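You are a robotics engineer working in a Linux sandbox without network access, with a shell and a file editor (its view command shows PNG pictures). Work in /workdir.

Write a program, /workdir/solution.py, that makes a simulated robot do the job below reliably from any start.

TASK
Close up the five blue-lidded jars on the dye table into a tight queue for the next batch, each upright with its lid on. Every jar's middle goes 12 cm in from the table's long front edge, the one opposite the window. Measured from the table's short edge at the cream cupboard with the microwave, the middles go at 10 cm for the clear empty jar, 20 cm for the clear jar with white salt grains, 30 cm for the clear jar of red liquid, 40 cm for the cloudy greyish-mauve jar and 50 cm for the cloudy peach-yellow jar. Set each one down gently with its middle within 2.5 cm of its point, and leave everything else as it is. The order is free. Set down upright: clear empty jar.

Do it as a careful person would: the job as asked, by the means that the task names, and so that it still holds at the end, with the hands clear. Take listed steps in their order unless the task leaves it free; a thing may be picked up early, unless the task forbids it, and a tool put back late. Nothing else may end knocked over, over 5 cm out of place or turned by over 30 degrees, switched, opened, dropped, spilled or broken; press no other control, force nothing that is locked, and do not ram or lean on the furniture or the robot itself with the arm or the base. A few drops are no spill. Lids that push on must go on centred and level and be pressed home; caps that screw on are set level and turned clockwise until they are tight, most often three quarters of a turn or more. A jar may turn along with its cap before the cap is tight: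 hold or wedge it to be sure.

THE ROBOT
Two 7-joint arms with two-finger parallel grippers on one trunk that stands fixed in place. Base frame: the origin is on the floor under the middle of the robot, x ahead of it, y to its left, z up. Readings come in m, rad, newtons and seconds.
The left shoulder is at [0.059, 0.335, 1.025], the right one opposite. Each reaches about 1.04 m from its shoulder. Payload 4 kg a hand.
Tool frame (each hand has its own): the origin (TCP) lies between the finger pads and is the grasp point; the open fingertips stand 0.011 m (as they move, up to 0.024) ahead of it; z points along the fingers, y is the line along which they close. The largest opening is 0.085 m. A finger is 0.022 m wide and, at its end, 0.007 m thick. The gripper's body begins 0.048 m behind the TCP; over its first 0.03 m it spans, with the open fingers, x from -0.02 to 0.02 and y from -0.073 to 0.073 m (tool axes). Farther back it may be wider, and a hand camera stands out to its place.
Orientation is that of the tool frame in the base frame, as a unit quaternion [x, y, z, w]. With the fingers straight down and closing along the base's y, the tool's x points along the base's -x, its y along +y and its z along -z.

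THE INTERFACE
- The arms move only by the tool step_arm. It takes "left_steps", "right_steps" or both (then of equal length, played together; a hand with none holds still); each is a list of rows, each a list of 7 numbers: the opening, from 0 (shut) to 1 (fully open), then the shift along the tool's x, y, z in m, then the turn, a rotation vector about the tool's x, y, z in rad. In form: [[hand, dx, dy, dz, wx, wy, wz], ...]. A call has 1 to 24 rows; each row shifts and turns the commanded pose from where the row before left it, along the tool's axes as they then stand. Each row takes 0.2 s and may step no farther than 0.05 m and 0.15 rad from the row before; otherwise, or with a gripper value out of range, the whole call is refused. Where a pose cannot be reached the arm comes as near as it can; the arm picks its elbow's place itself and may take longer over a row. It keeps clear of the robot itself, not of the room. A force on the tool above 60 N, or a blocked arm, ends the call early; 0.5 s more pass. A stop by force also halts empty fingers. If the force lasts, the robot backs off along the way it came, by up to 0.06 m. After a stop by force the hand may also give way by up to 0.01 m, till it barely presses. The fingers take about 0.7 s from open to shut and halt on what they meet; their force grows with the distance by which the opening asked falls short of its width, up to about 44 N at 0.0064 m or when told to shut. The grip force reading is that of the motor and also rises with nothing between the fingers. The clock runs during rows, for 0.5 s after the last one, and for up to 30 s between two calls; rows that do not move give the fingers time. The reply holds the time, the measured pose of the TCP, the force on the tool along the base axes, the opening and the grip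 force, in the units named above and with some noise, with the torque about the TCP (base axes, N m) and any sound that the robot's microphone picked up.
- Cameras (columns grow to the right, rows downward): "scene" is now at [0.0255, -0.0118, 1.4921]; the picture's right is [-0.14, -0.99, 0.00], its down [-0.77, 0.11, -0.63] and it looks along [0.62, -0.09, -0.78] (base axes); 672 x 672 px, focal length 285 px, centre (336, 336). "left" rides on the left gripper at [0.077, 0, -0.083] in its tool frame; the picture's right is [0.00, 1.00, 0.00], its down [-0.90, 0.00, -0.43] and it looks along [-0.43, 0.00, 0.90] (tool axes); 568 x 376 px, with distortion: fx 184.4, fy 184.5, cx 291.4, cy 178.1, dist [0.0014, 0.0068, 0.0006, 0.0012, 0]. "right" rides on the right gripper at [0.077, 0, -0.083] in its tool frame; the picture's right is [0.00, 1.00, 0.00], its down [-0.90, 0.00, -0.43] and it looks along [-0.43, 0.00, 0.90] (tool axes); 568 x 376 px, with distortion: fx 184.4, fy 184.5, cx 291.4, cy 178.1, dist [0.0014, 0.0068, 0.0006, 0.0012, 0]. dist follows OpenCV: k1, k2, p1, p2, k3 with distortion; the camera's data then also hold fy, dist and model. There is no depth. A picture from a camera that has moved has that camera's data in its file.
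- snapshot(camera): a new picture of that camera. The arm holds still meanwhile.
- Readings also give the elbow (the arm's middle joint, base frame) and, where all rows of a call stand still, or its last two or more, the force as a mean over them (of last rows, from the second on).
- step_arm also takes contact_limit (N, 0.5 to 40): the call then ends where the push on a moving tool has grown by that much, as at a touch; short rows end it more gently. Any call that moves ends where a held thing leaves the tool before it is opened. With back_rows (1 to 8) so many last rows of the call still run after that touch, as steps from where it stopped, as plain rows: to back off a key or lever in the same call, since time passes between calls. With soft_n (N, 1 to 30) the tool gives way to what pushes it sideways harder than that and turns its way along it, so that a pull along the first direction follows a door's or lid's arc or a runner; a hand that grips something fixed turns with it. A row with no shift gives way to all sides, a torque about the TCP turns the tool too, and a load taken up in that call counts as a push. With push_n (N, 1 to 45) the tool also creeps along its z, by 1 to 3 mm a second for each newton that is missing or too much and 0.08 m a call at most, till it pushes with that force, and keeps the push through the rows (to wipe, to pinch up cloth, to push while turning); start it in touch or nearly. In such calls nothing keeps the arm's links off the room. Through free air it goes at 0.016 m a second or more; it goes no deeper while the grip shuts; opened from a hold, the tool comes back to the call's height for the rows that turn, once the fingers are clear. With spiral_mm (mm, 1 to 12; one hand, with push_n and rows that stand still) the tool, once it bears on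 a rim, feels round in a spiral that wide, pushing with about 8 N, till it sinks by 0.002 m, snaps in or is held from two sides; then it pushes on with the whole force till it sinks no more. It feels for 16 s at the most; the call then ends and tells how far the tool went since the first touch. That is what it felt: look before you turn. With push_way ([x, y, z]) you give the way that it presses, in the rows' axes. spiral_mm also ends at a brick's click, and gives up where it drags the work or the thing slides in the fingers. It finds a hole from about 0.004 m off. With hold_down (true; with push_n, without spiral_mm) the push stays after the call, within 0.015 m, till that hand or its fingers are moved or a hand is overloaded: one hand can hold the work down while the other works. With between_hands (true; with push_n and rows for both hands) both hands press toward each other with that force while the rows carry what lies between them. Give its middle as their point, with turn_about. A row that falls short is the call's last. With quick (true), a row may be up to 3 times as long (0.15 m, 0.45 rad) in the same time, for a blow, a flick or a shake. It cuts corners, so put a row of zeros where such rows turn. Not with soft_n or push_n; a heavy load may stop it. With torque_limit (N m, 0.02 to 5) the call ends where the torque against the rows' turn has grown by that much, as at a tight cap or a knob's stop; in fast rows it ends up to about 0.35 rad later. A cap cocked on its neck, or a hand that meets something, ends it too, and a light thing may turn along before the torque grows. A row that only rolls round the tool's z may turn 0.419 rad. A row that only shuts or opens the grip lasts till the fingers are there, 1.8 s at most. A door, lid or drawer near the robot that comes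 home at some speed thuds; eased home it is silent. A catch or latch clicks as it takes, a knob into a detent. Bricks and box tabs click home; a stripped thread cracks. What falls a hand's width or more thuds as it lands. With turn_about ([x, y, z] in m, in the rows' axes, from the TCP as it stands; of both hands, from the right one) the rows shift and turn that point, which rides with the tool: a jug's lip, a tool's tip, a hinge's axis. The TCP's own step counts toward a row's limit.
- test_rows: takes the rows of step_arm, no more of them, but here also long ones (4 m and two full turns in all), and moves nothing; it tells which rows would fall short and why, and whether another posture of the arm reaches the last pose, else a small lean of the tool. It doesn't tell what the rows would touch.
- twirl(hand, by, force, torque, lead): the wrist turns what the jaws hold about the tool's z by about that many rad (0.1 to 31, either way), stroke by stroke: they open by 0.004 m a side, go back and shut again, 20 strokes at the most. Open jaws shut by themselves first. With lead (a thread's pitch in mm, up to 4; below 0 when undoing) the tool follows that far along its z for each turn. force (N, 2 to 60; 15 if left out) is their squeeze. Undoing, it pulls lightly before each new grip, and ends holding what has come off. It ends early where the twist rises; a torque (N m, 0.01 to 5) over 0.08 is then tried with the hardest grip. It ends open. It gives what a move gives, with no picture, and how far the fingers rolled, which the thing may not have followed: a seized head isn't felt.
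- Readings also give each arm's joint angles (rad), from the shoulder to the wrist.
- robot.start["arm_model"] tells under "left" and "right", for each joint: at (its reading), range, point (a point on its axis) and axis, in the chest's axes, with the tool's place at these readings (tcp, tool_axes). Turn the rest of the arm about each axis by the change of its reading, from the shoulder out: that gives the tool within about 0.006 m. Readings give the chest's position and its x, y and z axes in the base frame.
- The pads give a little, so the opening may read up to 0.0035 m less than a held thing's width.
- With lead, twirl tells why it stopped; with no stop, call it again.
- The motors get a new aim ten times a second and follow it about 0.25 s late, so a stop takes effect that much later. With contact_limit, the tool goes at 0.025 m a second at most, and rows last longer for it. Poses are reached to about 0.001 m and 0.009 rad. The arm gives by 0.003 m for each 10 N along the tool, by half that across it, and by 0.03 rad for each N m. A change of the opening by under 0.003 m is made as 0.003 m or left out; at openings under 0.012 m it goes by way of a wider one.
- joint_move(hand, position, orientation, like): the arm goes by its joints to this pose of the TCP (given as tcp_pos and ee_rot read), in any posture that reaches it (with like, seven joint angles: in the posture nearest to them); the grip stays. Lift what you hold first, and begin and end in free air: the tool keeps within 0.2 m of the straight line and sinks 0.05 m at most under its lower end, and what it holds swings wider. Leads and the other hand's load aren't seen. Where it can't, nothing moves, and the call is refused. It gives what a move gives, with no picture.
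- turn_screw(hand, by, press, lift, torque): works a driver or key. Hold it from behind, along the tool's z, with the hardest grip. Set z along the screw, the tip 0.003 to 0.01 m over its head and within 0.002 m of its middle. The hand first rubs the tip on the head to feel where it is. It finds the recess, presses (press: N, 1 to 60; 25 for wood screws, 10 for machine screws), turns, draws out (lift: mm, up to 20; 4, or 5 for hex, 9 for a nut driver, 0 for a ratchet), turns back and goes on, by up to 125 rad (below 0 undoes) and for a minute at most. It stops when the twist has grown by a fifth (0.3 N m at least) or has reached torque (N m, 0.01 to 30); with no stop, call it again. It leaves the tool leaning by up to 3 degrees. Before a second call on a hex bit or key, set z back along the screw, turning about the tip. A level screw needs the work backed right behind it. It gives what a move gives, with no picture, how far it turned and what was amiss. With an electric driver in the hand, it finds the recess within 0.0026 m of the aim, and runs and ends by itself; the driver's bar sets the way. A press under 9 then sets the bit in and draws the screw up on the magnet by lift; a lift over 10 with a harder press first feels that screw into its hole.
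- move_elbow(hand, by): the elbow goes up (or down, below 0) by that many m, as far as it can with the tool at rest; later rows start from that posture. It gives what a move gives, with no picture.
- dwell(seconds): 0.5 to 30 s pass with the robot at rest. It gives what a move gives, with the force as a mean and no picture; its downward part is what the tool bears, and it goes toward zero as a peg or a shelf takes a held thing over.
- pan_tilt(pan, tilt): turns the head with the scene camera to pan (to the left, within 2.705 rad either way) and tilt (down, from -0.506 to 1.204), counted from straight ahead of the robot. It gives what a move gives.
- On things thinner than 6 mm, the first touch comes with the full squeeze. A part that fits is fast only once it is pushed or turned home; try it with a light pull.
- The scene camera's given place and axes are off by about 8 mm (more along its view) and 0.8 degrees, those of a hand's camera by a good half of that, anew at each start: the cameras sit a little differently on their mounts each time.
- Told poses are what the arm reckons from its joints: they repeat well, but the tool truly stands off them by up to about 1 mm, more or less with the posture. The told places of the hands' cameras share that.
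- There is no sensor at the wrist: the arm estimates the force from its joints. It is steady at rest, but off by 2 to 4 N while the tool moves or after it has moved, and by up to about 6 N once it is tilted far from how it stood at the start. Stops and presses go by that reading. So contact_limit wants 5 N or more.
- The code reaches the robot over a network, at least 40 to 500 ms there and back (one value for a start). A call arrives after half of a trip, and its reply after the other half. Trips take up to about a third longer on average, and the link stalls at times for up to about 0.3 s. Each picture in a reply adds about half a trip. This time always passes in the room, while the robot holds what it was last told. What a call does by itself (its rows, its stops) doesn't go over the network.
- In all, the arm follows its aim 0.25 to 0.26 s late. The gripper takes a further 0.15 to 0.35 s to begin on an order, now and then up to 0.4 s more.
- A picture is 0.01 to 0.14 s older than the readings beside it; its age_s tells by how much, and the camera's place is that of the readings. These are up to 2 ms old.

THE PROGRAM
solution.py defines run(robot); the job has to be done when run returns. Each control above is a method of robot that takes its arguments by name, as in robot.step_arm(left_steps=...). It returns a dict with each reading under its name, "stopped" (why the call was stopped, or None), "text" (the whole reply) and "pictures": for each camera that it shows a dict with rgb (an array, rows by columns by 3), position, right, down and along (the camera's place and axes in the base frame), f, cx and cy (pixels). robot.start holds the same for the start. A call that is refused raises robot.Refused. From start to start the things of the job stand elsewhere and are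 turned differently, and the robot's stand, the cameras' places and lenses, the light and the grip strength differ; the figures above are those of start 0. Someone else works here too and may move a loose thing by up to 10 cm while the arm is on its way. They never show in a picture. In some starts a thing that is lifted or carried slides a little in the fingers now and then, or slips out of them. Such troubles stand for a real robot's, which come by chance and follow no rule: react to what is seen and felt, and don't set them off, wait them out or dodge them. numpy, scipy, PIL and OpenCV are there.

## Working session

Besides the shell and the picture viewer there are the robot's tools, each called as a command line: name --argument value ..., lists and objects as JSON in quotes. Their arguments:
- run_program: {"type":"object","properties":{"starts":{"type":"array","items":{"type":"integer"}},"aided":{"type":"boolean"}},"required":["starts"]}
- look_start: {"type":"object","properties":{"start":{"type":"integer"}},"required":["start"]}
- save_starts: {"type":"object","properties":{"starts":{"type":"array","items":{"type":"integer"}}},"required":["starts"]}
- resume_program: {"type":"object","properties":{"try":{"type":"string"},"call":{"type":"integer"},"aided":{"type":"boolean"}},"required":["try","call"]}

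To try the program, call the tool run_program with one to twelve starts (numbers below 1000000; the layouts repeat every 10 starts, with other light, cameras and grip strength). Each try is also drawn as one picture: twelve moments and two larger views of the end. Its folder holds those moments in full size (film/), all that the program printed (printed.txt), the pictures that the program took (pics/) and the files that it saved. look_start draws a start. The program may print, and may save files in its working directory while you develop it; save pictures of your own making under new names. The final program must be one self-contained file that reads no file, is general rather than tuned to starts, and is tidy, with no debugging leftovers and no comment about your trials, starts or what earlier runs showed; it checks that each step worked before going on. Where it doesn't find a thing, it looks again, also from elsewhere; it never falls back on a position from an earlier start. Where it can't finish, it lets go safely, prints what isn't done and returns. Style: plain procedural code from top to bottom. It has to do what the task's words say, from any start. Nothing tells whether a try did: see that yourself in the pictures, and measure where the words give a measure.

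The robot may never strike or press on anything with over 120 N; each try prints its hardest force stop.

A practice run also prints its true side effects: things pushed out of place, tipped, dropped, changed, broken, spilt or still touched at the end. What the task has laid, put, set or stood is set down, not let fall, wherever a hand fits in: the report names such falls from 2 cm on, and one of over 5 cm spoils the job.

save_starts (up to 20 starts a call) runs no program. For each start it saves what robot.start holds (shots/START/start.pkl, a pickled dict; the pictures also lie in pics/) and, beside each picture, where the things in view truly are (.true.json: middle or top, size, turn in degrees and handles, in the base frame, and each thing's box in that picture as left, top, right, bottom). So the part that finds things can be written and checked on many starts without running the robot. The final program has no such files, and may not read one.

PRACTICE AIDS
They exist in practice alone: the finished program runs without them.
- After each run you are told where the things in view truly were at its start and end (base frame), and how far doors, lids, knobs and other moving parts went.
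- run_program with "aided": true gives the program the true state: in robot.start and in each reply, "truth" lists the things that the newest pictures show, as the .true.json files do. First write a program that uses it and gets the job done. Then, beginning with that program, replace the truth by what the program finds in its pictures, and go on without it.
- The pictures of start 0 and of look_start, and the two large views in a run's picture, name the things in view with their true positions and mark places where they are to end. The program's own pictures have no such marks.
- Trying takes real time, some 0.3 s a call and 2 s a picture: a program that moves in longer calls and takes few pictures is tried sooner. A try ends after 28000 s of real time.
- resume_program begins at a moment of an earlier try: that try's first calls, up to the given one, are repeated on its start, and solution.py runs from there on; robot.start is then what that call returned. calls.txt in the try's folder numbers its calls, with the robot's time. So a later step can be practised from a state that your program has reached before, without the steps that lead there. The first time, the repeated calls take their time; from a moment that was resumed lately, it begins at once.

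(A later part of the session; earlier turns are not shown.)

```bash
cd /workdir && cat > /tmp/chk.py <<'EOF'
import numpy as np
C={0:(.54,.38),4:(.54,.38),5:(.54,.38),6:(.54,.38),1:(.49,.33),2:(.54,.43),3:(.59,.38),7:(.54,.33),8:(.54,.33),9:(.54,.33)}
E={111110:[(.66,.279),(.655,.18),(.656,.08),(.658,-.023),(.657,-.122)],
222221:[(.61,.228),(.61,.127),(.608,.028),(.61,-.073),(.61,-.173)],
314152:[(.66,.33),(.655,.232),(.658,.133),(.659,.032),(.659,-.069)],
271823:[(.708,.281),(.709,.183),(.707,.081),(.707,-.018),(.706,-.116)],
161804:[(.658,.28),(.655,.178),(.656,.076),(.659,-.021),(.658,-.123)],
414215:[(.659,.276),(.659,.178),(.661,.078),(.66,-.023),(.661,-.123)],
732056:[(.66,.279),(.656,.178),(.661,.079),(.661,-.02),(.66,-.122)],
577217:[(.66,.23),(.659,.131),(.658,.03),(.659,-.069),(.66,-.17)],
693148:[(.66,.23),(.659,.13),(.659,.031),(.658,-.07),(.66,-.17)],
302589:[(.659,.225),(.656,.124),(.655,.026),(.657,-.074),(.658,-.173)],
866023:[(.708,.279),(.709,.179),(.709,.079),(.71,-.022),(.708,-.122)],
918276:[(.659,.281),(.66,.18),(.659,.08),(.659,-.019),(.659,-.119)]}
for s,e in E.items():
    cx,cy=C[s%10]
    g=np.array([(cx+.12,cy-.1*k) for k in range(1,6)])
    print(s,np.round(1000*np.linalg.norm(np.array(e)-g,axis=1),1))
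EOF
python3 /tmp/chk.py; cmp solution.py dev/final_018.py && echo same; grep -n "open(\|np.load\|pickle\|truth" solution.py
```

```text
111110 [1.  5.  4.  3.6 3.6]
222221 [2.  3.  2.8 3.  3. ]
314152 [0.  5.4 3.6 2.2 1.4]
271823 [2.2 3.2 3.2 3.6 5.7]
161804 [2.  5.4 5.7 1.4 3.6]
414215 [4.1 2.2 2.2 3.  3.2]
732056 [1.  4.5 1.4 1.  2. ]
577217 [0.  1.4 2.  1.4 0. ]
693148 [0.  1.  1.4 2.  0. ]
302589 [5.1 7.2 6.4 5.  3.6]
866023 [2.2 1.4 1.4 2.  2.8]
918276 [1.4 0.  1.  1.4 1.4]
same
```

View /workdir/runs/018_start271823/film.png

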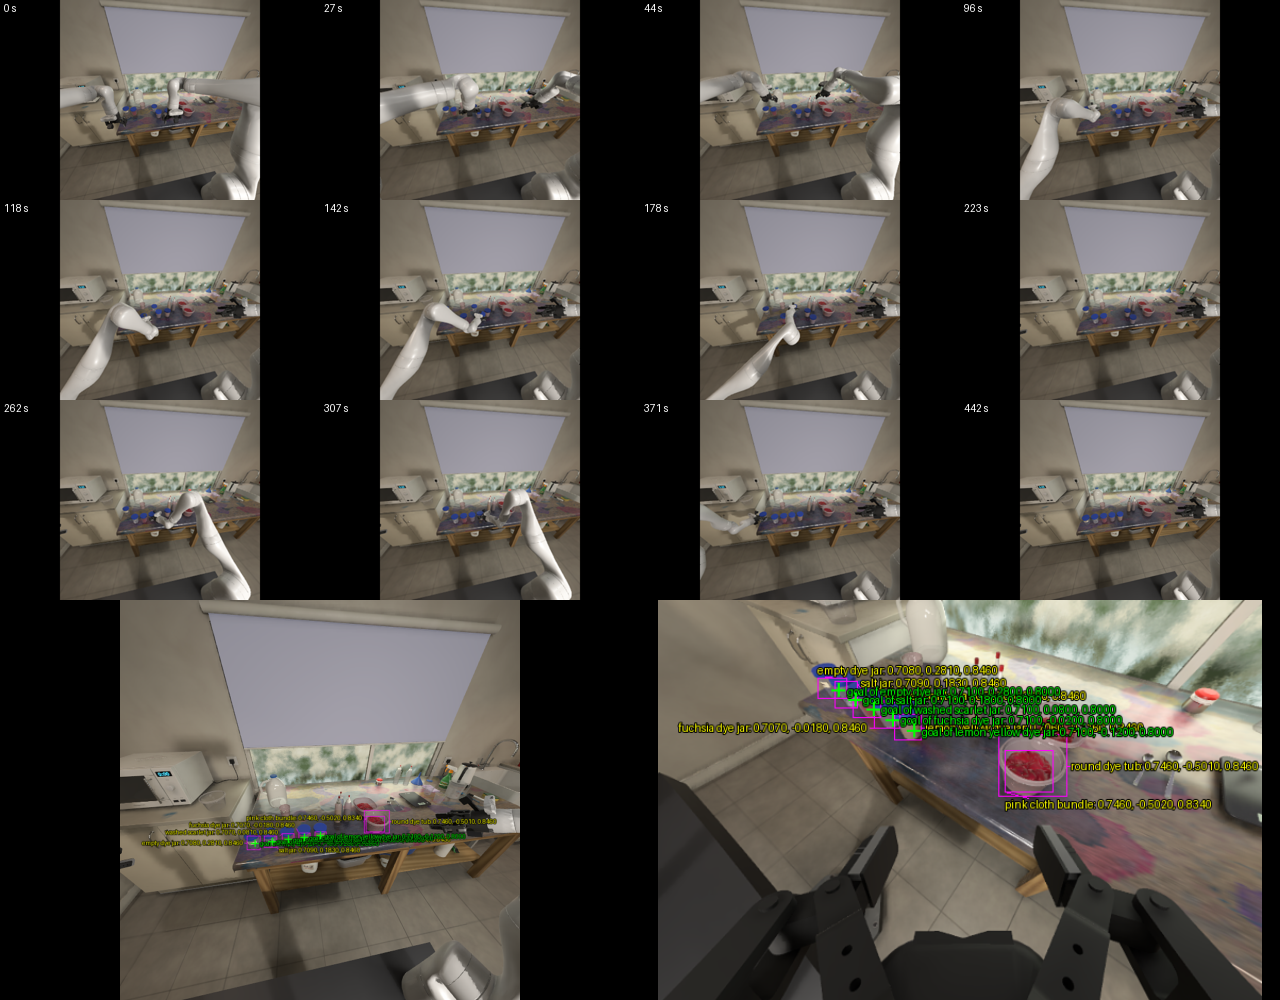

